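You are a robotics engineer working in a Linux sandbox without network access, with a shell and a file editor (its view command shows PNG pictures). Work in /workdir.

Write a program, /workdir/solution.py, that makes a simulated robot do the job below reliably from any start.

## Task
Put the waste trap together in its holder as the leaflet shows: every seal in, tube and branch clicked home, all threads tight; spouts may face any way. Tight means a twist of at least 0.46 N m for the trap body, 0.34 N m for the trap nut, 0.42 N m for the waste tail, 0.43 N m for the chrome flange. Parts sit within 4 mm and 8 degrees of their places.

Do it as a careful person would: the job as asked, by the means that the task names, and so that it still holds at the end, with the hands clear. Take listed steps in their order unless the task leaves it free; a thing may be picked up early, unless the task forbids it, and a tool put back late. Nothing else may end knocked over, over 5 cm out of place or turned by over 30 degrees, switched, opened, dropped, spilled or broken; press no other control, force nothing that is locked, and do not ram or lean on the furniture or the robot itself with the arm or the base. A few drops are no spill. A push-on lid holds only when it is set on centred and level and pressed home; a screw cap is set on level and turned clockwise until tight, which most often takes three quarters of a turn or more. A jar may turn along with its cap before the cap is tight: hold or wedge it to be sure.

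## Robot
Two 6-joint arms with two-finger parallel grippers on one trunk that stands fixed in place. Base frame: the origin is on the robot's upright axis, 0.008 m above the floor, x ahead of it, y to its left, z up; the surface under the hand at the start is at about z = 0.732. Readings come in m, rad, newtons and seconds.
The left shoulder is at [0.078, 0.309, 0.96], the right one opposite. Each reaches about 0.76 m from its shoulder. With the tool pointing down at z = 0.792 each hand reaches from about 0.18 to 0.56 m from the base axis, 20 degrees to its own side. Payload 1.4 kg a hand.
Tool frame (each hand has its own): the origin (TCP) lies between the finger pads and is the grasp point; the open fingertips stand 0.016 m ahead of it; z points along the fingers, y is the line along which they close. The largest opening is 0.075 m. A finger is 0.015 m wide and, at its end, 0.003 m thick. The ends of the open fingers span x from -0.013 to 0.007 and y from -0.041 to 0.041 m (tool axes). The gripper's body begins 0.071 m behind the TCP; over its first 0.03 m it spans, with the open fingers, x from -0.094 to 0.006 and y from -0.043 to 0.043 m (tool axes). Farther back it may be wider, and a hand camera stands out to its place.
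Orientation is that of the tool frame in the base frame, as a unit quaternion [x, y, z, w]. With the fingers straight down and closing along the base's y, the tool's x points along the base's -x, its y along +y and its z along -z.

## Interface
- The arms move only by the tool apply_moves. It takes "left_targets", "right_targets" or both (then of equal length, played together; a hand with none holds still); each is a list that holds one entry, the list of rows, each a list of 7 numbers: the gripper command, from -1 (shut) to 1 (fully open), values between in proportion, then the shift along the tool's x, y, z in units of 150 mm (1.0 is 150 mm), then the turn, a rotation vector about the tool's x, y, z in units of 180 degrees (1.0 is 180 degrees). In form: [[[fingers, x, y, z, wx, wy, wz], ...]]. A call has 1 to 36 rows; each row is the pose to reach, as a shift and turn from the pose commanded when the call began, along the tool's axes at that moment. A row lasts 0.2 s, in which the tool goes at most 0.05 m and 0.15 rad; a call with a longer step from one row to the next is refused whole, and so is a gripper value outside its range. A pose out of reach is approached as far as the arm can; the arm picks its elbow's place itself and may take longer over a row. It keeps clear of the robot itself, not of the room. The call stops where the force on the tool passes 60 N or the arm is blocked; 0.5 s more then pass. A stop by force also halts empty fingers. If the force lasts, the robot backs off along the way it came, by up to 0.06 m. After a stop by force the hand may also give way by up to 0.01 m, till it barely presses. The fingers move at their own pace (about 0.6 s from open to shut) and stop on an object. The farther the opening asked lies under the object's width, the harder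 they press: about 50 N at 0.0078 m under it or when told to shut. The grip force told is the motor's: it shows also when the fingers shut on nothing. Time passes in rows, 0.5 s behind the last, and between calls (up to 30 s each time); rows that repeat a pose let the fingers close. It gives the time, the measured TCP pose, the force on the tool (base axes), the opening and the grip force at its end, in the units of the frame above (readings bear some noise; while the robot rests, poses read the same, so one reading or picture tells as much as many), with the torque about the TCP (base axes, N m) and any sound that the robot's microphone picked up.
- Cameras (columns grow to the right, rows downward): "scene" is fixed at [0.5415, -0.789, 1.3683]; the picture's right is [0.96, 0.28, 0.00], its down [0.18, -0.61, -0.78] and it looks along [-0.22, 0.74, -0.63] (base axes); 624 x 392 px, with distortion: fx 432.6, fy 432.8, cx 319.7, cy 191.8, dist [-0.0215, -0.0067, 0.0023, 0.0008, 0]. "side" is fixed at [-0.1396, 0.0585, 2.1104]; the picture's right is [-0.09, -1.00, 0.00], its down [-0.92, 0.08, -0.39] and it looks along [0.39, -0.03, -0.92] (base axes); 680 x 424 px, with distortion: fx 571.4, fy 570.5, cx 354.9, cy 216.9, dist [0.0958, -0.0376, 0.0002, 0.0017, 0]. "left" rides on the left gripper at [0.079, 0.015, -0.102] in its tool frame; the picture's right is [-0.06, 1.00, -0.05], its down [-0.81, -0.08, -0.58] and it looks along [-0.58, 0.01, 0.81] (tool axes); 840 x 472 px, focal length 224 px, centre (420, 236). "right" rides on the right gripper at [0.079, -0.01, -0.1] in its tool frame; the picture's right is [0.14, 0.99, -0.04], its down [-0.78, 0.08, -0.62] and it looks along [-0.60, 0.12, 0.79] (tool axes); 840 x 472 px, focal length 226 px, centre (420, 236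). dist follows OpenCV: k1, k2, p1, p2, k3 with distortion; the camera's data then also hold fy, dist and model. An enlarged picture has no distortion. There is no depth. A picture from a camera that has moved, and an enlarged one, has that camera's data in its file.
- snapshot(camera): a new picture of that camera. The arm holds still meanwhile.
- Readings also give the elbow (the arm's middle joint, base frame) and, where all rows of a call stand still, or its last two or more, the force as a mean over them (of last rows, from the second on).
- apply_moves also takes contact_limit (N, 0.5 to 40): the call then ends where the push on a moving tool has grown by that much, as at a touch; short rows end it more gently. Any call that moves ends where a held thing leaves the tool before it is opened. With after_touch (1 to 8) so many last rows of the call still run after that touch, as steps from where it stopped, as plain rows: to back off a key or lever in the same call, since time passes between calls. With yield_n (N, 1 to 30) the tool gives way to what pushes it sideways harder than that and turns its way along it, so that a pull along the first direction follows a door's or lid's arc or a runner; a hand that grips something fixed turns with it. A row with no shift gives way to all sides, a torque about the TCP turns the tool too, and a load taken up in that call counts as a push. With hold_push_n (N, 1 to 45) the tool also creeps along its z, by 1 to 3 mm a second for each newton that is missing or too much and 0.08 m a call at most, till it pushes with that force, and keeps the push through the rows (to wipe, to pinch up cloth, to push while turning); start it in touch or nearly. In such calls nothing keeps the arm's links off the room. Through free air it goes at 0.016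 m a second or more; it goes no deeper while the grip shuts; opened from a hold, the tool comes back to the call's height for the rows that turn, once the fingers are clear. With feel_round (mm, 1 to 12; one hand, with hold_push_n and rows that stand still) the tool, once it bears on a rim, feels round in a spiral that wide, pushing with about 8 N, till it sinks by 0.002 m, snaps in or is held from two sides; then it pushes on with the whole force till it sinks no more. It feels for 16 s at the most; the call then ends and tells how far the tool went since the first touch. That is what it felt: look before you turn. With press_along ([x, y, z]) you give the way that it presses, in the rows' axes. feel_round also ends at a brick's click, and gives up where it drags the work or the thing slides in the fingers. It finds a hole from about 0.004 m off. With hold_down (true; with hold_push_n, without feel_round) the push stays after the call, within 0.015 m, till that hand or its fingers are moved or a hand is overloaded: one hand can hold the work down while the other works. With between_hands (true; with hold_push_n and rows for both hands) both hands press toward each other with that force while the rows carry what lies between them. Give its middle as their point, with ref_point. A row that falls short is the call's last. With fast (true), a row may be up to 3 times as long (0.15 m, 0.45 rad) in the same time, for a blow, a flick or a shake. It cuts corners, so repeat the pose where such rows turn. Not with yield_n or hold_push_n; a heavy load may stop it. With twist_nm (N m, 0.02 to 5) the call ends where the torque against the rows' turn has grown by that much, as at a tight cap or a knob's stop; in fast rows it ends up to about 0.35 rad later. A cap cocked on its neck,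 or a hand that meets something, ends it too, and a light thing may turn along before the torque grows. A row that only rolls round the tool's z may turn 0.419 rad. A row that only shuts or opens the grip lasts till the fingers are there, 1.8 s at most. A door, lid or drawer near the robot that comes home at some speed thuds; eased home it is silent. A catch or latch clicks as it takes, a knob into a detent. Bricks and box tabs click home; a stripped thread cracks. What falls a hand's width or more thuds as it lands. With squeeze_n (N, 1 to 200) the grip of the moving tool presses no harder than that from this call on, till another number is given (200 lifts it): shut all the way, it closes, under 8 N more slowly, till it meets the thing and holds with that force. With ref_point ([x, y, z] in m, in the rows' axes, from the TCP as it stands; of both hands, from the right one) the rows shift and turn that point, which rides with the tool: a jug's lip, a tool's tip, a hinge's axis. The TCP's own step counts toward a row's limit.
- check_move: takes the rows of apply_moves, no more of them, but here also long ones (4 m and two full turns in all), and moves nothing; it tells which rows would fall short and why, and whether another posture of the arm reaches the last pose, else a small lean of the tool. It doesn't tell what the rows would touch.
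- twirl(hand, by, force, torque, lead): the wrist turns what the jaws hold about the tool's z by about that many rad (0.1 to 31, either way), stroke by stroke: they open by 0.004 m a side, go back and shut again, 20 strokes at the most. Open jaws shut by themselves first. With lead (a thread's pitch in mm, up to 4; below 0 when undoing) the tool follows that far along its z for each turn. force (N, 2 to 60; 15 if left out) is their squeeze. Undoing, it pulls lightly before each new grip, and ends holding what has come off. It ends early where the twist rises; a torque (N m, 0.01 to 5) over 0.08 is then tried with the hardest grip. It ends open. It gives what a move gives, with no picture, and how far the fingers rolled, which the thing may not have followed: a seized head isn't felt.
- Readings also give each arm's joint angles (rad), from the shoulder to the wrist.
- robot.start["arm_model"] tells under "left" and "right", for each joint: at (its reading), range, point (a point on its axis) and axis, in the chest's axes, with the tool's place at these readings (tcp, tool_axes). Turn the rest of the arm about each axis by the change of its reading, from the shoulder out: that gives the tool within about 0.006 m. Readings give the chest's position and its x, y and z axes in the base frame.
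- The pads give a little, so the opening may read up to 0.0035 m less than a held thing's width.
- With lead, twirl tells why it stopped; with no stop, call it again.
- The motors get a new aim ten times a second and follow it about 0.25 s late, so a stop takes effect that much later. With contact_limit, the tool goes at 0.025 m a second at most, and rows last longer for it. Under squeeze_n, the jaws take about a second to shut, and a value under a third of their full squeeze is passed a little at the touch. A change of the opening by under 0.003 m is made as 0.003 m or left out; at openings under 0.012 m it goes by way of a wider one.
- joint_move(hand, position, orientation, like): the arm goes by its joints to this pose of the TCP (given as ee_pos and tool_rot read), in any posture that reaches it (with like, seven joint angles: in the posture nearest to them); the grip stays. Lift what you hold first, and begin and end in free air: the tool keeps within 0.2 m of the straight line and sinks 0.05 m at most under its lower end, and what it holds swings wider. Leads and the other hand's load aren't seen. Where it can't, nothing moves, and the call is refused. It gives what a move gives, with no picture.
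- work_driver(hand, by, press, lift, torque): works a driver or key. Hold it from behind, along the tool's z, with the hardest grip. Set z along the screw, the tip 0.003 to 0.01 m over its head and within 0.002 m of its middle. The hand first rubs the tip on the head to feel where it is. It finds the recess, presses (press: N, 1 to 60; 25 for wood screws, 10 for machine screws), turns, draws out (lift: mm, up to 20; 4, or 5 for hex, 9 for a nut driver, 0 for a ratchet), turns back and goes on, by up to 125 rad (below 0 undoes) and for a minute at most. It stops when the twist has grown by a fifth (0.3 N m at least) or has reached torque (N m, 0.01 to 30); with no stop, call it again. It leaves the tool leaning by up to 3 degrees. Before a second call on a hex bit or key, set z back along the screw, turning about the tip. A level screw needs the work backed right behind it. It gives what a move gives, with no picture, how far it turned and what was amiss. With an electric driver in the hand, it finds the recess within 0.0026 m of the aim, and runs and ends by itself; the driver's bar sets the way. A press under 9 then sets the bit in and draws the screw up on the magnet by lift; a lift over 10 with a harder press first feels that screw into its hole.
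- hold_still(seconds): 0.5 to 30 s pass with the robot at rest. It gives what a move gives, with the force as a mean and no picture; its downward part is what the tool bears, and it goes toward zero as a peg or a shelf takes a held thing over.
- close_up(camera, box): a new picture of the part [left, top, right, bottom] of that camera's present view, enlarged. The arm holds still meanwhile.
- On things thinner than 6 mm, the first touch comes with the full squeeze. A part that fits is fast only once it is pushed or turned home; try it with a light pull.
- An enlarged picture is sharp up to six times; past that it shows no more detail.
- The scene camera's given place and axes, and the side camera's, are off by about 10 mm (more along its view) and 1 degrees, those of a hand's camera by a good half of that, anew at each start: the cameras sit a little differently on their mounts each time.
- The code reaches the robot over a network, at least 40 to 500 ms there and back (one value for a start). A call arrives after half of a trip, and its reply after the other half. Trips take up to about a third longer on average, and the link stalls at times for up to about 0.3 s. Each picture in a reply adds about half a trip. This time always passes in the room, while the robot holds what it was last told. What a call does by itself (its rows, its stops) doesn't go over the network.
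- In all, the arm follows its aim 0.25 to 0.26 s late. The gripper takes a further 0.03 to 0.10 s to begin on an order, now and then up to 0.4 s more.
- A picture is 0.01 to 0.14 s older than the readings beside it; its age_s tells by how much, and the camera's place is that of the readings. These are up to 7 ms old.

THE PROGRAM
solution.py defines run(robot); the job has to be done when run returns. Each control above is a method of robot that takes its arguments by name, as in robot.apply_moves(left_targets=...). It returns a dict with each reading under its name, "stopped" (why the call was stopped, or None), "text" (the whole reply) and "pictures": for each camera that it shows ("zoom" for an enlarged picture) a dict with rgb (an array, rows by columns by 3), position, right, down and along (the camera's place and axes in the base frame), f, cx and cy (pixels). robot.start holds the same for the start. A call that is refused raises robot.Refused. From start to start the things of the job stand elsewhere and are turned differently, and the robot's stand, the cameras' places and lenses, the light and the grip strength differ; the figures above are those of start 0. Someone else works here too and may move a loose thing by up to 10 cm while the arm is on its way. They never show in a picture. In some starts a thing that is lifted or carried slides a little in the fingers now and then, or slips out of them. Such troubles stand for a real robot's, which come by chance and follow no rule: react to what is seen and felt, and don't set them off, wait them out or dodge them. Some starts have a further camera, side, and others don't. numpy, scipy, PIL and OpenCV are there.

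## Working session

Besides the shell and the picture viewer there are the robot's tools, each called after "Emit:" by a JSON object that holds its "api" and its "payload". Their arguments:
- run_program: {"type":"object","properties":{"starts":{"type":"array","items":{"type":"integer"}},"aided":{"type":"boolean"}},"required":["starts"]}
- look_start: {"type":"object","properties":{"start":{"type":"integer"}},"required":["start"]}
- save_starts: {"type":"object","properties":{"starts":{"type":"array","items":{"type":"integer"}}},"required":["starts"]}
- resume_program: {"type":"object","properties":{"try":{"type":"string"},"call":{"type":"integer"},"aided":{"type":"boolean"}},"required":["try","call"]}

Start 0 reads:
time_s: 0.0
left_ee_pos: [0.2873, 0.4309, 0.9689]
left_tool_rot: [-0.002, 1.0, 0.007, -0.003]
left_ft_force: [0.3, -0.9, -0.7]
left_ft_torque: [0.03, 0.02, 0.02]
left_finger_gap: 0.0751
left_gripper_force: 0.0
left_joint angles: [-0.443, 0.113, 0.0, 1.751, 1.279, 1.587, -0.438]
left_elbow: [0.1049, 0.3209, 1.222]
right_ee_pos: [0.3291, -0.2165, 0.9707]
right_tool_rot: [-0.001, 1.0, 0.004, -0.001]
right_ft_force: [0.2, 0.1, -0.2]
right_ft_torque: [-0.04, 0.0, 0.01]
right_finger_gap: 0.0751
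right_gripper_force: 0.1
right_joint angles: [0.257, 0.197, 0.0, 1.646, 1.299, 1.562, 0.255]
right_elbow: [0.129, -0.282, 1.2191]
chest position: [-0.0, -0.0001, 0.96]
chest axes: [[1.0, 0.0, 0.0], [0.0, 1.0, 0.0], [0.0, 0.0, 1.0]]
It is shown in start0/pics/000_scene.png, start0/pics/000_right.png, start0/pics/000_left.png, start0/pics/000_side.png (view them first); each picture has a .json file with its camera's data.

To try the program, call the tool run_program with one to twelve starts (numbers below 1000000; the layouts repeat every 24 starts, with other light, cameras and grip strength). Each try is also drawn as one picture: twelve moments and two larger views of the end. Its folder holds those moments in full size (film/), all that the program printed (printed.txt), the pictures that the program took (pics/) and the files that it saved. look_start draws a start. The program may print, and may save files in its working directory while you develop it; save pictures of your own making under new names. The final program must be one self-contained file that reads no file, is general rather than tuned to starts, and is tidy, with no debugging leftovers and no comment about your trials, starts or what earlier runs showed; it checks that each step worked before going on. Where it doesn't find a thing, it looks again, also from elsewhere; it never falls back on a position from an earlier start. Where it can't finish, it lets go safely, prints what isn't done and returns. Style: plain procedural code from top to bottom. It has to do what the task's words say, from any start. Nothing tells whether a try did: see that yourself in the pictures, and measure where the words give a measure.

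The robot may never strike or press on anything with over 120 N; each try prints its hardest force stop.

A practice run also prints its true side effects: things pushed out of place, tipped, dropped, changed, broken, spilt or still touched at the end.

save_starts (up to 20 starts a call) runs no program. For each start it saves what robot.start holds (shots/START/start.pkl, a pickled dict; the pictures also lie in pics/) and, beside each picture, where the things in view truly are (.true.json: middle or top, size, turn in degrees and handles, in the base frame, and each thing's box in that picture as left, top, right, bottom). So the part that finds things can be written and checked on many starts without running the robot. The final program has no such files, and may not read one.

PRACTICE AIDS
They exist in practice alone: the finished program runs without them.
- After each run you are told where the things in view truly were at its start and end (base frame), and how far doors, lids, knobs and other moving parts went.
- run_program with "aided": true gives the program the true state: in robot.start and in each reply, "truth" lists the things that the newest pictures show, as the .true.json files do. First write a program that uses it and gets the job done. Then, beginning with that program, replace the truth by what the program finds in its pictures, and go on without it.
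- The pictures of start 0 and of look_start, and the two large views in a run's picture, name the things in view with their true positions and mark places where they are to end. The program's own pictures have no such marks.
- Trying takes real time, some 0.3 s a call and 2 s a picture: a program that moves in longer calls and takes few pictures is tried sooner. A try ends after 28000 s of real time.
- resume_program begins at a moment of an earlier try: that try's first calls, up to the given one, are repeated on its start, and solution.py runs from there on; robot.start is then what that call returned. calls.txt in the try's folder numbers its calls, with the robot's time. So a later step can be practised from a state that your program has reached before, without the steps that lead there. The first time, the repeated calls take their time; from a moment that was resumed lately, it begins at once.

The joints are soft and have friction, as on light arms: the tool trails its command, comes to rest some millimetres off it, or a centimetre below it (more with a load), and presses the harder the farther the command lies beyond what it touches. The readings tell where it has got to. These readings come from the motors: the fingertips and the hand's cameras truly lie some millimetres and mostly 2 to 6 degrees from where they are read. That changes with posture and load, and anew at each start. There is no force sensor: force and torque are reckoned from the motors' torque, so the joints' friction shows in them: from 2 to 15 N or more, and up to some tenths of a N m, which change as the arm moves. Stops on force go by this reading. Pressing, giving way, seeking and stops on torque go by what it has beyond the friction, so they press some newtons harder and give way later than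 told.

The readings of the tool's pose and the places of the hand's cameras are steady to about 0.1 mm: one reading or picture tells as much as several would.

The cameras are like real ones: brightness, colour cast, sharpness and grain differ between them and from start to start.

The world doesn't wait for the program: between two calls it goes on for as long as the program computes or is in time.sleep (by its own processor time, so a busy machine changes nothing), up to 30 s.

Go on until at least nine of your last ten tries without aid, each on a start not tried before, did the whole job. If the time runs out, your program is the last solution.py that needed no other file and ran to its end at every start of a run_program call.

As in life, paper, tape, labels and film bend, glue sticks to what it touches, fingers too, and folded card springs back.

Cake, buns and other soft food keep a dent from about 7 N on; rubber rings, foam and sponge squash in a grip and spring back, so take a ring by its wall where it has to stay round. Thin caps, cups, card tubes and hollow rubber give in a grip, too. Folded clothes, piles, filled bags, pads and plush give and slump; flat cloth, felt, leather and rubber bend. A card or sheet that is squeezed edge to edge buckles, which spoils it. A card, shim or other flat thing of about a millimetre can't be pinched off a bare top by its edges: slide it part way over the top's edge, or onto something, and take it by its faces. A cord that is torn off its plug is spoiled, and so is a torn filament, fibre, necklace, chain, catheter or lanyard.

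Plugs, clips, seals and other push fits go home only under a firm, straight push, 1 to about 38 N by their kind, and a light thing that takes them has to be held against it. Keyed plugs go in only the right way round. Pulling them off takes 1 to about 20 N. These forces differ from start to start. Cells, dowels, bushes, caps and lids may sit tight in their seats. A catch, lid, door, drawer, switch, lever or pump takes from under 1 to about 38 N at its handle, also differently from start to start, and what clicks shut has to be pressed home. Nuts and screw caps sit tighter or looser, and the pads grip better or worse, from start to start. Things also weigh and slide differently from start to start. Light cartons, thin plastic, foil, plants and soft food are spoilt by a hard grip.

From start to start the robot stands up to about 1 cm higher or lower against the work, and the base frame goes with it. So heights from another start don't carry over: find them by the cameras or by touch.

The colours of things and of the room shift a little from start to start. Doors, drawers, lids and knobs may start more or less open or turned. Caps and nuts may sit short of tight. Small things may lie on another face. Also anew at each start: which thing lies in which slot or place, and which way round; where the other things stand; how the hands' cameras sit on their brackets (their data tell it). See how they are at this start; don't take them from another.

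```bash
cd /workdir && ls -laR . | head -50 && cat start0/pics/*.json | head -150
```

```text
.:
total 16
drwxr-xr-x  4 agent agent 4096 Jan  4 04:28 .
drwxr-xr-x 22 root  root  4096 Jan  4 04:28 ..
drwxr-xr-x  2 agent agent 4096 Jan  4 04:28 pics
drwxr-xr-x  3 agent agent 4096 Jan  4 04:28 start0

./pics:
total 8
drwxr-xr-x 2 agent agent 4096 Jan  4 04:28 .
drwxr-xr-x 4 agent agent 4096 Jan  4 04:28 ..

./start0:
total 12
drwxr-xr-x 3 agent agent 4096 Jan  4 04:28 .
drwxr-xr-x 4 agent agent 4096 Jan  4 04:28 ..
drwxr-xr-x 2 agent agent 4096 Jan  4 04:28 pics

./start0/pics:
total 1984
drwxr-xr-x 2 agent agent   4096 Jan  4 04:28 .
drwxr-xr-x 3 agent agent   4096 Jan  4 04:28 ..
-rw-r--r-- 1 agent agent    197 Jan  1  1970 000_left.json
-rw-r--r-- 1 agent agent 599993 Jan  1  1970 000_left.png
-rw-r--r-- 1 agent agent    199 Jan  1  1970 000_right.json
-rw-r--r-- 1 agent agent 557297 Jan  1  1970 000_right.png
-rw-r--r-- 1 agent agent    275 Jan  1  1970 000_scene.json
-rw-r--r-- 1 agent agent 390321 Jan  1  1970 000_scene.png
-rw-r--r-- 1 agent agent    278 Jan  1  1970 000_side.json
-rw-r--r-- 1 agent agent 446574 Jan  1  1970 000_side.png
{"position": [0.2087, 0.4432, 1.0726], "right": [0.0592, 0.996, 0.0681], "down": [0.8151, -0.0876, 0.5728], "along": [0.5764, 0.0216, -0.8169], "f": 224.1, "cx": 420.0, "cy": 236.0, "age_s": 0.041}{"position": [0.2504, -0.2261, 1.0699], "right": [-0.1401, 0.9886, 0.0548], "down": [0.7849, 0.0771, 0.6147], "along": [0.6035, 0.1291, -0.7869], "f": 225.9, "cx": 420.0, "cy": 236.0, "age_s": 0.018}{"position": [0.5415, -0.789, 1.3683], "right": [0.9599, 0.2805, 0.0], "down": [0.1772, -0.6066, -0.775], "along": [-0.2174, 0.7439, -0.6319], "f": 432.6, "cx": 319.7, "cy": 191.8, "fy": 432.8, "dist": [-0.0215, -0.0067, 0.0023, 0.0008, 0], "model":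 "radial", "age_s": 0.043}{"position": [-0.1396, 0.0585, 2.1104], "right": [-0.0861, -0.9963, 0.0], "down": [-0.9181, 0.0794, -0.3884], "along": [0.3869, -0.0334, -0.9215], "f": 571.4, "cx": 354.9, "cy": 216.9, "fy": 570.5, "dist": [0.0958, -0.0376, 0.0002, 0.0017, 0], "model": "radial", "age_s": 0.086}
```

View /workdir/start0/pics/000_scene.png

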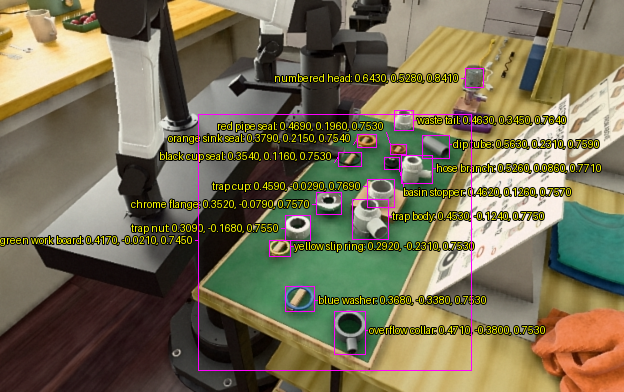

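View /workdir/start0/pics/000_right.png

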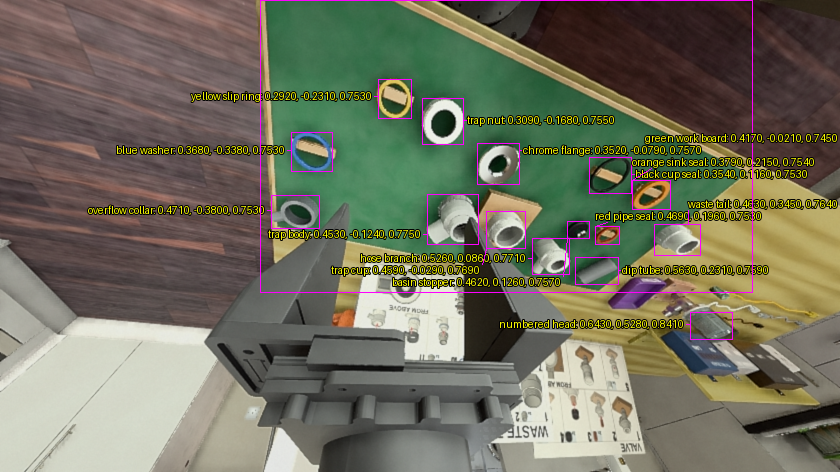

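View /workdir/start0/pics/000_left.png

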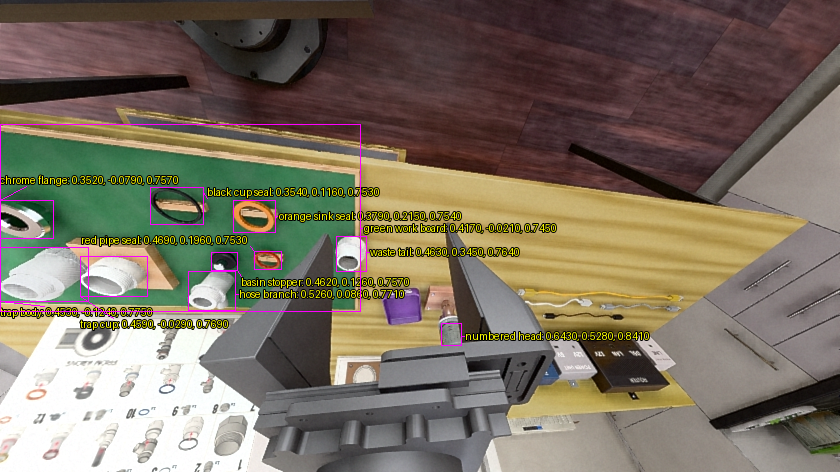

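View /workdir/start0/pics/000_side.png

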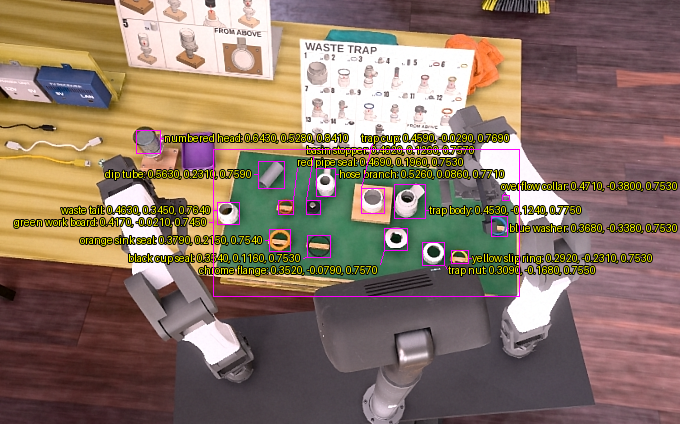

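Emit:
{"api": "save_starts", "payload": {"starts": [0,1,2,3,4,5,6,7,8,9,10,11]}}

```text
shots/0: start.pkl, pics/000_scene.true.json, pics/000_right.true.json, pics/000_left.true.json, pics/000_side.true.json
shots/1: start.pkl, pics/000_scene.true.json, pics/000_right.true.json, pics/000_left.true.json, pics/000_side.true.json
shots/2: start.pkl, pics/000_scene.true.json, pics/000_right.true.json, pics/000_left.true.json, pics/000_side.true.json
shots/3: start.pkl, pics/000_scene.true.json, pics/000_right.true.json, pics/000_left.true.json, pics/000_side.true.json
shots/4: start.pkl, pics/000_scene.true.json, pics/000_right.true.json, pics/000_left.true.json, pics/000_side.true.json
shots/5: start.pkl, pics/000_scene.true.json, pics/000_right.true.json, pics/000_left.true.json, pics/000_side.true.json
shots/6: start.pkl, pics/000_scene.true.json, pics/000_right.true.json, pics/000_left.true.json, pics/000_side.true.json
shots/7: start.pkl, pics/000_scene.true.json, pics/000_right.true.json, pics/000_left.true.json, pics/000_side.true.json
shots/8: start.pkl, pics/000_scene.true.json, pics/000_right.true.json, pics/000_left.true.json, pics/000_side.true.json
shots/9: start.pkl, pics/000_scene.true.json, pics/000_right.true.json, pics/000_left.true.json, pics/000_side.true.json
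shots/10: start.pkl, pics/000_scene.true.json, pics/000_right.true.json, pics/000_left.true.json, pics/000_side.true.json
shots/11: start.pkl, pics/000_scene.true.json, pics/000_right.true.json, pics/000_left.true.json, pics/000_side.true.json
```

```bash
cd /workdir && nproc && free -g && python3 -V && python3 -c "import cv2, scipy, numpy; print(cv2.__version__, scipy.__version__, numpy.__version__)"; pip list 2>/dev/null | head -80
```

```text
2
               total        used        free      shared  buff/cache   available
Mem:               3           0           3           0           0           3
Swap:              0           0           0
Python 3.13.15
4.12.0 1.16.1 2.3.5
```

```bash
cd /workdir && ls -R shots/0 shots/1 && python3 -c "
import json,pickle
import numpy as np
d=pickle.load(open('shots/0/start.pkl','rb'))
for k,v in d.items():
    if k=='pictures':
        for c,p in v.items(): print(c,{a:(b.shape if hasattr(b,'shape') else b) for a,b in p.items()})
    else: print(k,v)
for c in ['scene','side']:
  t=json.load(open(f'shots/0/pics/000_{c}.true.json'))
  print(c)
  for x in (t if isinstance(t,list) else t.items()): print(x)
"
```

```text
shots/0:
pics
start.pkl

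shots/0/pics:
000_left.json
000_left.png
000_left.true.json
000_right.json
000_right.png
000_right.true.json
000_scene.json
000_scene.png
000_scene.true.json
000_side.json
000_side.png
000_side.true.json

shots/1:
pics
start.pkl

shots/1/pics:
000_left.json
000_left.png
000_left.true.json
000_right.json
000_right.png
000_right.true.json
000_scene.json
000_scene.png
000_scene.true.json
000_side.json
000_side.png
000_side.true.json
stopped None
text time_s: 0.0
left_ee_pos: [0.2873, 0.4309, 0.9689]
left_tool_rot: [-0.002, 1.0, 0.007, -0.003]
left_ft_force: [0.3, -0.9, -0.7]
left_ft_torque: [0.03, 0.02, 0.02]
left_finger_gap: 0.0751
left_gripper_force: 0.0
left_joint angles: [-0.443, 0.113, 0.0, 1.751, 1.279, 1.587, -0.438]
left_elbow: [0.1049, 0.3209, 1.222]
right_ee_pos: [0.3291, -0.2165, 0.9707]
right_tool_rot: [-0.001, 1.0, 0.004, -0.001]
right_ft_force: [0.2, 0.1, -0.2]
right_ft_torque: [-0.04, 0.0, 0.01]
right_finger_gap: 0.0751
right_gripper_force: 0.1
right_joint angles: [0.257, 0.197, 0.0, 1.646, 1.299, 1.562, 0.255]
right_elbow: [0.129, -0.282, 1.2191]
chest position: [-0.0, -0.0001, 0.96]
chest axes: [[1.0, 0.0, 0.0], [0.0, 1.0, 0.0], [0.0, 0.0, 1.0]]
time_s 0.0
left_ee_pos [0.2873, 0.4309, 0.9689]
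left_tool_rot [-0.002, 1.0, 0.007, -0.003]
left_ft_force [0.3, -0.9, -0.7]
left_ft_torque [0.03, 0.02, 0.02]
left_finger_gap 0.0751
left_gripper_force 0.0
left_joint angles [-0.443, 0.113, 0.0, 1.751, 1.279, 1.587, -0.438]
left_elbow [0.1049, 0.3209, 1.222]
right_ee_pos [0.3291, -0.2165, 0.9707]
right_tool_rot [-0.001, 1.0, 0.004, -0.001]
right_ft_force [0.2, 0.1, -0.2]
right_ft_torque [-0.04, 0.0, 0.01]
right_finger_gap 0.0751
right_gripper_force 0.1
right_joint angles [0.257, 0.197, 0.0, 1.646, 1.299, 1.562, 0.255]
right_elbow [0.129, -0.282, 1.2191]
chest position [-0.0, -0.0001, 0.96]
chest axes [[1.0, 0.0, 0.0], [0.0, 1.0, 0.0], [0.0, 0.0, 1.0]]
scene {'position': (3,), 'right': (3,), 'down': (3,), 'along': (3,), 'f': 432.6, 'cx': 319.7, 'cy': 191.8, 'fy': 432.8, 'dist': (5,), 'model': 'radial', 'age_s': 0.043, 'rgb': (392, 624, 3)}
right {'position': (3,), 'right': (3,), 'down': (3,), 'along': (3,), 'f': 225.9, 'cx': 420.0, 'cy': 236.0, 'age_s': 0.018, 'rgb': (472, 840, 3)}
left {'position': (3,), 'right': (3,), 'down': (3,), 'along': (3,), 'f': 224.1, 'cx': 420.0, 'cy': 236.0, 'age_s': 0.041, 'rgb': (472, 840, 3)}
side {'position': (3,), 'right': (3,), 'down': (3,), 'along': (3,), 'f': 571.4, 'cx': 354.9, 'cy': 216.9, 'fy': 570.5, 'dist': (5,), 'model': 'radial', 'age_s': 0.086, 'rgb': (424, 680, 3)}
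arm_model {'left': {'at': [-0.44244, 0.11327, 0.00017, 1.75022, 1.27915, 1.58633, -0.43843], 'range': [[-2.58309, 3.01942], [-1.53589, 2.05949], [0.0, 0.0], [0.03491, 3.05433], [-1.53589, 1.53589], [0.03491, 3.10669], [-2.05949, 2.05949]], 'point': [[0.06, 0.3, -0.0409], [0.0781, 0.3085, 0.0], [0.0781, 0.3085, 0.0], [0.105, 0.3213, 0.2623], [0.3327, 0.4292, 0.2491], [0.3683, 0.4461, 0.1751], [0.3323, 0.4296, 0.1398]], 'axis': [[0.0, 0.0, -1.0], [-0.4282, 0.9037, 0.0], [0.0, 0.0, 0.0], [-0.4282, 0.9037, 0.0], [-0.4282, 0.9037, 0.0], [0.9037, 0.4282, -0.0009], [0.0074, -0.0136, 0.9999]], 'slides': [False, False, False, False, False, False, False], 'tcp': [0.2874, 0.4312, 0.0091], 'tool_axes': [[-1.0, -0.004, 0.0074], [-0.0039, 0.9999, 0.0136], [-0.0074, 0.0136, -0.9999]]}, 'right': {'at': [0.25639, 0.19757, 0.0, 1.64532, 1.29783, 1.5619, 0.25499], 'range': [[-2.58309, 3.01942], [-1.53589, 2.05949], [0.0, 0.0], [0.03491, 3.05433], [-1.53589, 1.53589], [0.03491, 3.10669], [-2.05949, 2.05949]], 'point': [[0.06, -0.3, -0.0409], [0.0793, -0.2949, 0.0], [0.0793, -0.2949, 0.0], [0.1295, -0.2818, 0.2589], [0.3733, -0.2178, 0.2508], [0.4116, -0.2078, 0.1768], [0.3734, -0.2175, 0.1415]], 'axis': [[0.0, 0.0, 1.0], [-0.2536, 0.9673, 0.0], [0.0, 0.0, 0.0], [-0.2536, 0.9673, 0.0], [-0.2536, 0.9673, 0.0], [-0.9673, -0.2536, -0.0008], [-0.0014, 0.0088, -1.0]], 'slides': [False, False, False, False, False, False, False], 'tcp': [0.3292, -0.2164, 0.0106], 'tool_axes': [[-1.0, -0.0014, 0.0014], [-0.0014, 1.0, 0.0088], [-0.0014, 0.0088, -1.0]]}}
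scene
('time_s', 0.0)
('things', [{'name': 'black cup seal', 'centre': [0.354, 0.116, 0.753], 'size': [0.059, 0.059, 0.004], 'yaw': -95.0, 'tilt': 0, 'foot_top_z': [0.751, 0.755], 'box': [338, 152, 361, 166]}, {'name': 'red pipe seal', 'centre': [0.469, 0.196, 0.753], 'size': [0.04, 0.04, 0.005], 'yaw': -106.0, 'tilt': 0, 'foot_top_z': [0.751, 0.756], 'box': [390, 144, 406, 154]}, {'name': 'yellow slip ring', 'centre': [0.292, -0.231, 0.753], 'size': [0.04, 0.04, 0.004], 'yaw': -83.0, 'tilt': 0, 'foot_top_z': [0.751, 0.755], 'box': [269, 240, 290, 256]}, {'name': 'blue washer', 'centre': [0.368, -0.338, 0.753], 'size': [0.051, 0.051, 0.004], 'yaw': 91.0, 'tilt': 0, 'foot_top_z': [0.751, 0.755], 'box': [285, 286, 314, 311]}, {'name': 'overflow collar', 'centre': [0.471, -0.38, 0.753], 'size': [0.07, 0.051, 0.02], 'yaw': -71.0, 'tilt': 0, 'foot_top_z': [0.743, 0.763], 'box': [334, 311, 365, 354]}, {'name': 'orange sink seal', 'centre': [0.379, 0.215, 0.754], 'size': [0.054, 0.054, 0.006], 'yaw': -108.0, 'tilt': 0, 'foot_top_z': [0.751, 0.757], 'box': [357, 134, 376, 147]}, {'name': 'basin stopper', 'centre': [0.462, 0.126, 0.757], 'size': [0.038, 0.038, 0.028], 'yaw': 157.0, 'tilt': 0, 'foot_top_z': [0.743, 0.77], 'box': [384, 157, 399, 169]}, {'name': 'trap body', 'centre': [0.453, -0.124, 0.775], 'size': [0.082, 0.059, 0.065], 'yaw': -47.0, 'tilt': 0, 'foot_top_z': [0.743, 0.808], 'box': [352, 199, 388, 239]}, {'name': 'dip tube', 'centre': [0.563, 0.231, 0.759], 'size': [0.032, 0.032, 0.07], 'yaw': -1.0, 'tilt': 90, 'foot_top_z': [0.743, 0.775], 'box': [422, 135, 449, 158]}, {'name': 'trap nut', 'centre': [0.309, -0.168, 0.755], 'size': [0.051, 0.051, 0.024], 'yaw': -14.0, 'tilt': 0, 'foot_top_z': [0.743, 0.767], 'box': [285, 215, 310, 240]}, {'name': 'hose branch', 'centre':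 [0.526, 0.086, 0.771], 'size': [0.074, 0.051, 0.056], 'yaw': -9.0, 'tilt': 0, 'foot_top_z': [0.743, 0.799], 'box': [401, 155, 432, 183]}, {'name': 'waste tail', 'centre': [0.463, 0.345, 0.764], 'size': [0.051, 0.051, 0.042], 'yaw': -130.0, 'tilt': 0, 'foot_top_z': [0.743, 0.785], 'box': [394, 110, 413, 130]}, {'name': 'chrome flange', 'centre': [0.352, -0.079, 0.757], 'size': [0.058, 0.058, 0.028], 'yaw': 10.0, 'tilt': 0, 'foot_top_z': [0.743, 0.771], 'box': [316, 192, 341, 214]}, {'name': 'trap cup', 'centre': [0.459, -0.029, 0.769], 'size': [0.059, 0.059, 0.052], 'yaw': -101.0, 'tilt': 0, 'foot_top_z': [0.743, 0.795], 'box': [367, 179, 394, 207]}, {'name': 'green work board', 'centre': [0.417, -0.021, 0.745], 'size': [0.76, 0.345, 0.027], 'yaw': -101.0, 'tilt': 0, 'foot_top_z': [0.732, 0.759], 'box': [198, 114, 471, 370]}, {'name': 'numbered head', 'centre': [0.643, 0.528, 0.841], 'size': [0.047, 0.047, 0.042], 'yaw': -101.0, 'tilt': 0, 'foot_top_z': [0.82, 0.862], 'box': [465, 68, 483, 87]}])
side
('time_s', 0.0)
('things', [{'name': 'black cup seal', 'centre': [0.354, 0.116, 0.753], 'size': [0.059, 0.059, 0.004], 'yaw': -95.0, 'tilt': 0, 'foot_top_z': [0.751, 0.755], 'box': [307, 235, 330, 257]}, {'name': 'red pipe seal', 'centre': [0.469, 0.196, 0.753], 'size': [0.04, 0.04, 0.005], 'yaw': -106.0, 'tilt': 0, 'foot_top_z': [0.751, 0.756], 'box': [278, 200, 293, 214]}, {'name': 'yellow slip ring', 'centre': [0.292, -0.231, 0.753], 'size': [0.04, 0.04, 0.004], 'yaw': -83.0, 'tilt': 0, 'foot_top_z': [0.751, 0.755], 'box': [451, 250, 468, 263]}, {'name': 'blue washer', 'centre': [0.368, -0.338, 0.753], 'size': [0.051, 0.051, 0.004], 'yaw': 91.0, 'tilt': 0, 'foot_top_z': [0.751, 0.755], 'box': [491, 216, 507, 236]}, {'name': 'overflow collar', 'centre': [0.471, -0.38, 0.753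], 'size': [0.07, 0.051, 0.02], 'yaw': -71.0, 'tilt': 0, 'foot_top_z': [0.743, 0.763], 'box': [502, 195, 509, 200]}, {'name': 'orange sink seal', 'centre': [0.379, 0.215, 0.754], 'size': [0.054, 0.054, 0.006], 'yaw': -108.0, 'tilt': 0, 'foot_top_z': [0.751, 0.757], 'box': [269, 229, 290, 251]}, {'name': 'basin stopper', 'centre': [0.462, 0.126, 0.757], 'size': [0.038, 0.038, 0.028], 'yaw': 157.0, 'tilt': 0, 'foot_top_z': [0.743, 0.77], 'box': [306, 200, 320, 214]}, {'name': 'trap body', 'centre': [0.453, -0.124, 0.775], 'size': [0.082, 0.059, 0.065], 'yaw': -47.0, 'tilt': 0, 'foot_top_z': [0.743, 0.808], 'box': [394, 184, 425, 218]}, {'name': 'dip tube', 'centre': [0.563, 0.231, 0.759], 'size': [0.032, 0.032, 0.07], 'yaw': -1.0, 'tilt': 90, 'foot_top_z': [0.743, 0.775], 'box': [258, 161, 284, 188]}, {'name': 'trap nut', 'centre': [0.309, -0.168, 0.755], 'size': [0.051, 0.051, 0.024], 'yaw': -14.0, 'tilt': 0, 'foot_top_z': [0.743, 0.767], 'box': [422, 242, 444, 265]}, {'name': 'hose branch', 'centre': [0.526, 0.086, 0.771], 'size': [0.074, 0.051, 0.056], 'yaw': -9.0, 'tilt': 0, 'foot_top_z': [0.743, 0.799], 'box': [316, 168, 335, 196]}, {'name': 'waste tail', 'centre': [0.463, 0.345, 0.764], 'size': [0.051, 0.051, 0.042], 'yaw': -130.0, 'tilt': 0, 'foot_top_z': [0.743, 0.785], 'box': [217, 202, 239, 224]}, {'name': 'chrome flange', 'centre': [0.352, -0.079, 0.757], 'size': [0.058, 0.058, 0.028], 'yaw': 10.0, 'tilt': 0, 'foot_top_z': [0.743, 0.771], 'box': [384, 228, 407, 250]}, {'name': 'trap cup', 'centre': [0.459, -0.029, 0.769], 'size': [0.059, 0.059, 0.052], 'yaw': -101.0, 'tilt': 0, 'foot_top_z': [0.743, 0.795], 'box': [361, 188, 384, 213]}, {'name': 'green work board', 'centre': [0.417, -0.021, 0.745], 'size': [0.76, 0.345, 0.027], 'yaw': -101.0, 'tilt': 0, 'foot_top_z':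 [0.732, 0.759], 'box': [213, 149, 519, 296]}, {'name': 'numbered head', 'centre': [0.643, 0.528, 0.841], 'size': [0.047, 0.047, 0.042], 'yaw': -101.0, 'tilt': 0, 'foot_top_z': [0.82, 0.862], 'box': [136, 130, 160, 153]}])
```

Emit:
{"api": "save_starts", "payload": {"starts": [12,13,14,15,16,17,18,19,20,21,22,23]}}

```text
shots/12: start.pkl, pics/000_scene.true.json, pics/000_right.true.json, pics/000_left.true.json, pics/000_side.true.json
shots/13: start.pkl, pics/000_scene.true.json, pics/000_right.true.json, pics/000_left.true.json, pics/000_side.true.json
shots/14: start.pkl, pics/000_scene.true.json, pics/000_right.true.json, pics/000_left.true.json, pics/000_side.true.json
shots/15: start.pkl, pics/000_scene.true.json, pics/000_right.true.json, pics/000_left.true.json, pics/000_side.true.json
shots/16: start.pkl, pics/000_scene.true.json, pics/000_right.true.json, pics/000_left.true.json, pics/000_side.true.json
shots/17: start.pkl, pics/000_scene.true.json, pics/000_right.true.json, pics/000_left.true.json, pics/000_side.true.json
shots/18: start.pkl, pics/000_scene.true.json, pics/000_right.true.json, pics/000_left.true.json, pics/000_side.true.json
shots/19: start.pkl, pics/000_scene.true.json, pics/000_right.true.json, pics/000_left.true.json, pics/000_side.true.json
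shots/20: start.pkl, pics/000_scene.true.json, pics/000_right.true.json, pics/000_left.true.json, pics/000_side.true.json
shots/21: start.pkl, pics/000_scene.true.json, pics/000_right.true.json, pics/000_left.true.json, pics/000_side.true.json
shots/22: start.pkl, pics/000_scene.true.json, pics/000_right.true.json, pics/000_left.true.json, pics/000_side.true.json
shots/23: start.pkl, pics/000_scene.true.json, pics/000_right.true.json, pics/000_left.true.json, pics/000_side.true.json
```

```bash
cd /workdir && mkdir -p dev && cat > dev/tab.py <<'E'
import json,pickle,glob,os
import numpy as np
for s in range(24):
    th={}
    for f in glob.glob(f'shots/{s}/pics/*.true.json'):
        for t in json.load(open(f))['things']: th[t['name']]=t
    d=pickle.load(open(f'shots/{s}/start.pkl','rb'))
    print('START',s,list(d['pictures']),d['left_ee_pos'],d['right_ee_pos'], 'scene',d['pictures']['scene']['position'],d['pictures']['scene']['rgb'].shape)
    for n in sorted(th):
        t=th[n]; print('   %-18s'%n,t['centre'],t['size'],t['yaw'],t['tilt'],t['foot_top_z'], {k:v for k,v in t.items() if k not in('name','centre','size','yaw','tilt','foot_top_z','box')} or '')
E
python3 dev/tab.py | head -130
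```

```text
START 0 ['scene', 'right', 'left', 'side'] [0.2873, 0.4309, 0.9689] [0.3291, -0.2165, 0.9707] scene [ 0.5415 -0.789   1.3683] (392, 624, 3)
   basin stopper      [0.462, 0.126, 0.757] [0.038, 0.038, 0.028] 157.0 0 [0.743, 0.77] 
   black cup seal     [0.354, 0.116, 0.753] [0.059, 0.059, 0.004] -95.0 0 [0.751, 0.755] 
   blue washer        [0.368, -0.338, 0.753] [0.051, 0.051, 0.004] 91.0 0 [0.751, 0.755] 
   chrome flange      [0.352, -0.079, 0.757] [0.058, 0.058, 0.028] 10.0 0 [0.743, 0.771] 
   dip tube           [0.563, 0.231, 0.759] [0.032, 0.032, 0.07] -1.0 90 [0.743, 0.775] 
   green work board   [0.417, -0.021, 0.745] [0.76, 0.345, 0.027] -101.0 0 [0.732, 0.759] 
   hose branch        [0.526, 0.086, 0.771] [0.074, 0.051, 0.056] -9.0 0 [0.743, 0.799] 
   numbered head      [0.643, 0.528, 0.841] [0.047, 0.047, 0.042] -101.0 0 [0.82, 0.862] 
   orange sink seal   [0.379, 0.215, 0.754] [0.054, 0.054, 0.006] -108.0 0 [0.751, 0.757] 
   overflow collar    [0.471, -0.38, 0.753] [0.07, 0.051, 0.02] -71.0 0 [0.743, 0.763] 
   red pipe seal      [0.469, 0.196, 0.753] [0.04, 0.04, 0.005] -106.0 0 [0.751, 0.756] 
   trap body          [0.453, -0.124, 0.775] [0.082, 0.059, 0.065] -47.0 0 [0.743, 0.808] 
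   trap cup           [0.459, -0.029, 0.769] [0.059, 0.059, 0.052] -101.0 0 [0.743, 0.795] 
   trap nut           [0.309, -0.168, 0.755] [0.051, 0.051, 0.024] -14.0 0 [0.743, 0.767] 
   waste tail         [0.463, 0.345, 0.764] [0.051, 0.051, 0.042] -130.0 0 [0.743, 0.785] 
   yellow slip ring   [0.292, -0.231, 0.753] [0.04, 0.04, 0.004] -83.0 0 [0.751, 0.755] 
START 1 ['scene', 'right', 'left', 'side'] [0.2958, 0.4142, 0.9731] [0.3169, -0.234, 0.9747] scene [0.2379 0.5421 1.621 ] (392, 624, 3)
   basin stopper      [0.664, 0.26, 0.761] [0.038, 0.038, 0.028] -2.0 0 [0.747, 0.774] 
   black cup seal     [0.468, 0.067, 0.757] [0.059, 0.059, 0.004] -88.0 0 [0.755, 0.759] 
   blue washer        [0.5, -0.389, 0.757] [0.051, 0.051, 0.004] 98.0 0 [0.755, 0.759] 
   chrome flange      [0.342, -0.351, 0.761] [0.058, 0.058, 0.028] -30.0 0 [0.747, 0.775] 
   dip tube           [0.725, 0.091, 0.763] [0.032, 0.032, 0.07] -132.0 90 [0.747, 0.779] 
   green work board   [0.535, -0.071, 0.749] [0.76, 0.345, 0.027] -98.0 0 [0.736, 0.763] 
   hose branch        [0.406, -0.149, 0.775] [0.074, 0.051, 0.056] -70.0 0 [0.747, 0.803] 
   orange sink seal   [0.478, 0.164, 0.758] [0.054, 0.054, 0.006] -114.0 0 [0.755, 0.761] 
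   overflow collar    [0.577, -0.43, 0.757] [0.07, 0.051, 0.02] -177.0 0 [0.747, 0.767] 
   red pipe seal      [0.575, 0.152, 0.757] [0.04, 0.04, 0.005] -90.0 0 [0.755, 0.76] 
   trap body          [0.398, 0.0, 0.779] [0.082, 0.059, 0.065] 30.0 0 [0.747, 0.812] 
   trap cup           [0.577, -0.078, 0.773] [0.059, 0.059, 0.052] -98.0 0 [0.747, 0.799] 
   trap nut           [0.577, -0.224, 0.759] [0.051, 0.051, 0.024] -39.0 0 [0.747, 0.771] 
   waste tail         [0.546, 0.283, 0.768] [0.051, 0.051, 0.042] -39.0 0 [0.747, 0.789] 
   yellow slip ring   [0.414, -0.285, 0.757] [0.04, 0.04, 0.004] 69.0 0 [0.755, 0.759] 
START 2 ['scene', 'right', 'left', 'side'] [0.3042, 0.1424, 0.9704] [0.3095, -0.1217, 0.9701] scene [ 0.9984 -0.2757  1.3472] (392, 624, 3)
   basin stopper      [0.346, 0.323, 0.756] [0.038, 0.038, 0.028] 172.0 0 [0.742, 0.77] 
   black cup seal     [0.288, 0.15, 0.752] [0.059, 0.059, 0.004] -68.0 0 [0.75, 0.754] 
   blue washer        [0.485, -0.26, 0.752] [0.051, 0.051, 0.004] 115.0 0 [0.75, 0.754] 
   chrome flange      [0.284, 0.056, 0.756] [0.058, 0.058, 0.028] 3.0 0 [0.742, 0.77] 
   dip tube           [0.421, 0.227, 0.758] [0.032, 0.032, 0.07] -69.0 90 [0.742, 0.774] 
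   green work board   [0.405, 0.049, 0.745] [0.76, 0.345, 0.027] -77.0 0 [0.731, 0.758] 
   hose branch        [0.483, 0.36, 0.77] [0.074, 0.051, 0.056] -131.0 0 [0.742, 0.798] 
   leaflet            [0.696, 0.074, 0.864] [0.42, 0.193, 0.265] -78.0 0 [0.731, 0.997] 
   orange sink seal   [0.271, 0.249, 0.753] [0.054, 0.054, 0.006] -65.0 0 [0.75, 0.756] 
   overflow collar    [0.554, 0.019, 0.752] [0.07, 0.051, 0.02] 3.0 0 [0.742, 0.762] 
   red pipe seal      [0.369, -0.192, 0.754] [0.04, 0.04, 0.005] -83.0 4 [0.75, 0.758] 
   trap body          [0.444, -0.068, 0.775] [0.082, 0.059, 0.065] 38.0 0 [0.742, 0.807] 
   trap cup           [0.447, 0.058, 0.768] [0.059, 0.059, 0.052] -77.0 0 [0.742, 0.794] 
   trap nut           [0.486, -0.149, 0.754] [0.051, 0.051, 0.024] 29.0 0 [0.742, 0.766] 
   waste tail         [0.36, 0.169, 0.763] [0.051, 0.051, 0.042] -79.0 0 [0.742, 0.784] 
   yellow slip ring   [0.361, 0.271, 0.752] [0.04, 0.04, 0.004] 104.0 0 [0.75, 0.754] 
START 3 ['scene', 'right', 'left', 'side'] [0.3308, 0.2147, 0.9884] [0.2664, -0.0642, 0.9875] scene [ 1.1758 -0.0665  1.406 ] (392, 624, 3)
   basin stopper      [0.507, 0.4, 0.774] [0.038, 0.038, 0.028] 60.0 0 [0.76, 0.787] 
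   black cup seal     [0.462, 0.212, 0.77] [0.059, 0.059, 0.004] -91.0 0 [0.768, 0.772] 
   blue washer        [0.48, 0.309, 0.77] [0.051, 0.051, 0.004] -126.0 0 [0.768, 0.772] 
   chrome flange      [0.449, 0.038, 0.774] [0.058, 0.058, 0.028] -177.0 0 [0.76, 0.788] 
   dip tube           [0.673, 0.227, 0.776] [0.032, 0.032, 0.07] -116.0 90 [0.76, 0.792] 
   green work board   [0.533, 0.075, 0.762] [0.76, 0.345, 0.027] -99.0 0 [0.749, 0.776] 
   hose branch        [0.648, 0.365, 0.788] [0.074, 0.051, 0.056] 107.0 0 [0.76, 0.816] 
   orange sink seal   [0.493, -0.242, 0.771] [0.054, 0.054, 0.006] -115.0 0 [0.768, 0.774] 
   overflow collar    [0.611, -0.23, 0.77] [0.07, 0.051, 0.02] -174.0 0 [0.76, 0.78] 
   red pipe seal      [0.413, -0.141, 0.77] [0.04, 0.04, 0.005] 76.0 0 [0.768, 0.773] 
   trap body          [0.502, -0.088, 0.792] [0.082, 0.059, 0.065] -98.0 0 [0.76, 0.825] 
   trap cup           [0.575, 0.068, 0.786] [0.059, 0.059, 0.052] -99.0 0 [0.76, 0.812] 
   trap nut           [0.354, -0.252, 0.772] [0.051, 0.051, 0.024] 63.0 0 [0.76, 0.784] 
   waste tail         [0.638, 0.161, 0.781] [0.051, 0.051, 0.042] 11.0 0 [0.76, 0.802] 
   yellow slip ring   [0.574, 0.294, 0.77] [0.04, 0.04, 0.004] 53.0 0 [0.768, 0.772] 
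START 4 ['scene', 'right', 'left', 'side'] [0.3094, 0.239, 0.9713] [0.2689, -0.059, 0.9735] scene [1.0811 0.0047 1.4495] (392, 624, 3)
   basin stopper      [0.597, 0.401, 0.758] [0.038, 0.038, 0.028] -108.0 0 [0.744, 0.772] 
   black cup seal     [0.418, 0.21, 0.754] [0.059, 0.059, 0.004] 74.0 0 [0.752, 0.756] 
   blue washer        [0.449, -0.245, 0.754] [0.051, 0.051, 0.004] 96.0 0 [0.752, 0.756] 
   chrome flange      [0.377, 0.354, 0.758] [0.058, 0.058, 0.028] -160.0 0 [0.744, 0.772] 
   dip tube           [0.609, 0.172, 0.76] [0.032, 0.032, 0.07] 142.0 90 [0.744, 0.776] 
   green work board   [0.484, 0.073, 0.747] [0.76, 0.345, 0.027] -98.0 0 [0.733, 0.76] 
   hose branch        [0.542, 0.21, 0.772] [0.074, 0.051, 0.056] -110.0 0 [0.744, 0.8] 
   orange sink seal   [0.433, 0.307, 0.755] [0.054, 0.054, 0.006] -89.0 0 [0.752, 0.758] 
   overflow collar    [0.609, -0.015, 0.754] [0.07, 0.051, 0.02] 17.0 0 [0.744, 0.764] 
   red pipe seal      [0.363, -0.143, 0.755] [0.04, 0.04, 0.005] 95.0 0 [0.752, 0.757] 
   trap body          [0.514, -0.063, 0.777] [0.082, 0.059, 0.065] 128.0 0 [0.744, 0.809] 
   trap cup           [0.526, 0.067, 0.77] [0.059, 0.059, 0.052] -98.0 0 [0.744, 0.796] 
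   trap nut           [0.38, 0.025, 0.756] [0.051, 0.051, 0.024] -103.0 0 [0.744, 0.768] 
   waste tail         [0.361, -0.246, 0.765] [0.051, 0.051, 0.042] -175.0 0 [0.744, 0.786] 
   yellow slip ring   [0.522, 0.296, 0.754] [0.04, 0.04, 0.004] 52.0 0 [0.752, 0.756] 
START 5 ['scene', 'right', 'left', 'side'] [0.3419, 0.2009, 0.9705] [0.2801, -0.44, 0.9691] scene [ 0.384  -0.7776  1.4084] (392, 624, 3)
   basin stopper      [0.586, 0.442, 0.756] [0.038, 0.038, 0.028] -57.0 0 [0.742, 0.77] 
   black cup seal     [0.415, 0.199, 0.752] [0.059, 0.059, 0.004] -81.0 0 [0.75, 0.754] 
   blue washer        [0.573, -0.23, 0.752] [0.051, 0.051, 0.004] 94.0 0 [0.75, 0.754] 
   chrome flange      [0.435, -0.22, 0.756] [0.058, 0.058, 0.028] 139.0 0 [0.742, 0.77] 
   dip tube           [0.587, 0.313, 0.758] [0.032, 0.032, 0.07] -162.0 90 [0.742, 0.774] 
   green work board   [0.521, 0.086, 0.745] [0.76, 0.345, 0.027] -83.0 0 [0.731, 0.758] 
   hose branch        [0.493, 0.432, 0.77] [0.074, 0.051, 0.056] -127.0 0 [0.742, 0.798] 
   orange sink seal   [0.402, 0.298, 0.753] [0.054, 0.054, 0.006] 104.0 0 [0.75, 0.756] 
   overflow collar    [0.678, -0.193, 0.752] [0.07, 0.051, 0.02] 26.0 0 [0.742, 0.762] 
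   red pipe seal      [0.462, -0.151, 0.753] [0.04, 0.04, 0.005] 96.0 0 [0.75, 0.755] 
   trap body          [0.572, -0.059, 0.775] [0.082, 0.059, 0.065] 152.0 0 [0.742, 0.807] 
   trap cup           [0.563, 0.091, 0.768] [0.059, 0.059, 0.052] -83.0 0 [0.742, 0.794] 
   trap nut           [0.43, 0.067, 0.754] [0.051, 0.051, 0.024] 21.0 0 [0.742, 0.766] 
   waste tail         [0.647, 0.245, 0.763] [0.051, 0.051, 0.042] -48.0 0 [0.742, 0.784] 
   yellow slip ring   [0.499, 0.311, 0.752] [0.04, 0.04, 0.004] 96.0 0 [0.75, 0.754] 
START 6 ['scene', 'right', 'left', 'side'] [0.2564, 0.0899, 1.0204] [0.2882, -0.1689, 0.9834] scene [0.962  0.3999 1.5165] (392, 624, 3)
   basin stopper      [0.566, 0.201, 0.769] [0.038, 0.038, 0.028] -128.0 0 [0.755, 0.783] 
   black cup seal     [0.387, 0.19, 0.765] [0.059, 0.059, 0.004] 96.0 0 [0.763, 0.767] 
   blue washer        [0.533, -0.239, 0.765] [0.051, 0.051, 0.004] 119.0 0 [0.763, 0.767] 
   chrome flange      [0.409, -0.296, 0.769] [0.058, 0.058, 0.028] -172.0 0 [0.755, 0.783] 
   dip tube           [0.376, 0.094, 0.771] [0.032, 0.032, 0.07] 173.0 90 [0.755, 0.787] 
   green work board   [0.487, 0.077, 0.758] [0.76, 0.345, 0.027] -83.0 0 [0.744, 0.771] 
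   hose branch        [0.605, 0.37, 0.783] [0.074, 0.051, 0.056] 19.0 0 [0.755, 0.811] 
   orange sink seal   [0.377, 0.292, 0.766] [0.054, 0.054, 0.006] 113.0 0 [0.763, 0.769] 
   overflow collar    [0.662, -0.178, 0.765] [0.07, 0.051, 0.02] -80.0 0 [0.755, 0.775] 
   red pipe seal      [0.471, 0.3, 0.766] [0.04, 0.04, 0.005] -92.0 0 [0.763, 0.768] 
   trap body          [0.52, -0.053, 0.788] [0.082, 0.059, 0.065] -50.0 0 [0.755, 0.82] 
   trap cup           [0.529, 0.081, 0.781] [0.059, 0.059, 0.052] -83.0 0 [0.755, 0.807] 
   trap nut           [0.435, -0.071, 0.767] [0.051, 0.051, 0.024] -37.0 0 [0.755, 0.779] 
   waste tail         [0.335, 0.405, 0.776] [0.051, 0.051, 0.042] 37.0 0 [0.755, 0.797] 
   yellow slip ring   [0.425, -0.161, 0.765] [0.04, 0.04, 0.004] 109.0 0 [0.763, 0.767] 
START 7 ['scene', 'right', 'left', 'side'] [0.2862, 0.4233, 0.9977] [0.3284, -0.2196, 0.9719] scene [ 1.0254 -0.0601  1.4282] (392, 624, 3)
   basin stopper      [0.463, 0.359, 0.758] [0.038, 0.038, 0.028] 162.0 0 [0.744, 0.771] 
   black cup seal     [0.304, 0.112, 0.754] [0.059, 0.059, 0.004] 114.0 0 [0.752, 0.756] 
   blue washer        [0.432, -0.324, 0.754] [0.051, 0.051, 0.004] 99.0 0 [0.752, 0.756] 
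   chrome flange      [0.278, -0.367, 0.758] [0.058, 0.058, 0.028] 83.0 0 [0.744, 0.772] 
   dip tube           [0.333, 0.039, 0.76] [0.032, 0.032, 0.07] 151.0 90 [0.744, 0.776] 
   hose branch        [0.505, 0.094, 0.772] [0.074, 0.051, 0.056] 41.0 0 [0.744, 0.8] 
   numbered head      [0.47, 0.582, 0.842] [0.047, 0.047, 0.042] -85.0 0 [0.821, 0.863] 
   orange sink seal   [0.295, 0.21, 0.755] [0.054, 0.054, 0.006] 120.0 0 [0.752, 0.758] 
   overflow collar    [0.556, -0.109, 0.754] [0.07, 0.051, 0.02] -114.0 0 [0.744, 0.764] 
   red pipe seal      [0.393, 0.218, 0.754] [0.04, 0.04, 0.005] 77.0 0 [0.752, 0.757] 
   scrap tray         [0.467, 0.469, 0.744] [0.085, 0.11, 0.022] -91.0 0 [0.733, 0.755] 
   tamper guard       [0.47, 0.582, 0.841] [0.056, 0.056, 0.06] -85.0 0 [0.811, 0.871] 
   trap body          [0.441, -0.214, 0.776] [0.082, 0.059, 0.065] 57.0 0 [0.744, 0.809] 
   trap nut           [0.291, -0.18, 0.756] [0.051, 0.051, 0.024] 1.0 0 [0.744, 0.768] 
   waste tail         [0.493, 0.295, 0.765] [0.051, 0.051, 0.042] 71.0 0 [0.744, 0.786] Traceback (most recent call last):
  File "/workdir/dev/tab.py", line 10, in <module>
    t=th[n]; print('   %-18s'%n,t['centre'],t['size'],t['yaw'],t['tilt'],t['foot_top_z'], {k:v for k,v in t.items() if k not in('name','centre','size','yaw','tilt','foot_top_z','box')} or '')
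             ~~~~~^^^^^^^^^^^^^^^^^^^^^^^^^^^^^^^^^^^^^^^^^^^^^^^^^^^^^^^^^^^^^^^^^^^^^^^^^^^^^^^^^^^^^^^^^^^^^^^^^^^^^^^^^^^^^^^^^^^^^^^^^^^^^^^^^^^^^^^^^^^^^^^^^^^^^^^^^^^^^^^^^^^^^^^^^^^^^
BrokenPipeError: [Errno 32] Broken pipe
```

```bash
cd /workdir && python3 -c "
import pickle,cv2,numpy as np
ims=[]
for s in range(24):
    d=pickle.load(open(f'shots/{s}/start.pkl','rb'))
    ims.append(cv2.resize(d['pictures']['scene']['rgb'],(624,392)))
for k in range(2):
  g=np.vstack([np.hstack(ims[12*k+3*i:12*k+3*i+3]) for i in range(4)])
  cv2.imwrite(f'dev/scenes{k}.png',g[:,:,::-1])
"
```

```text
(no output)
```

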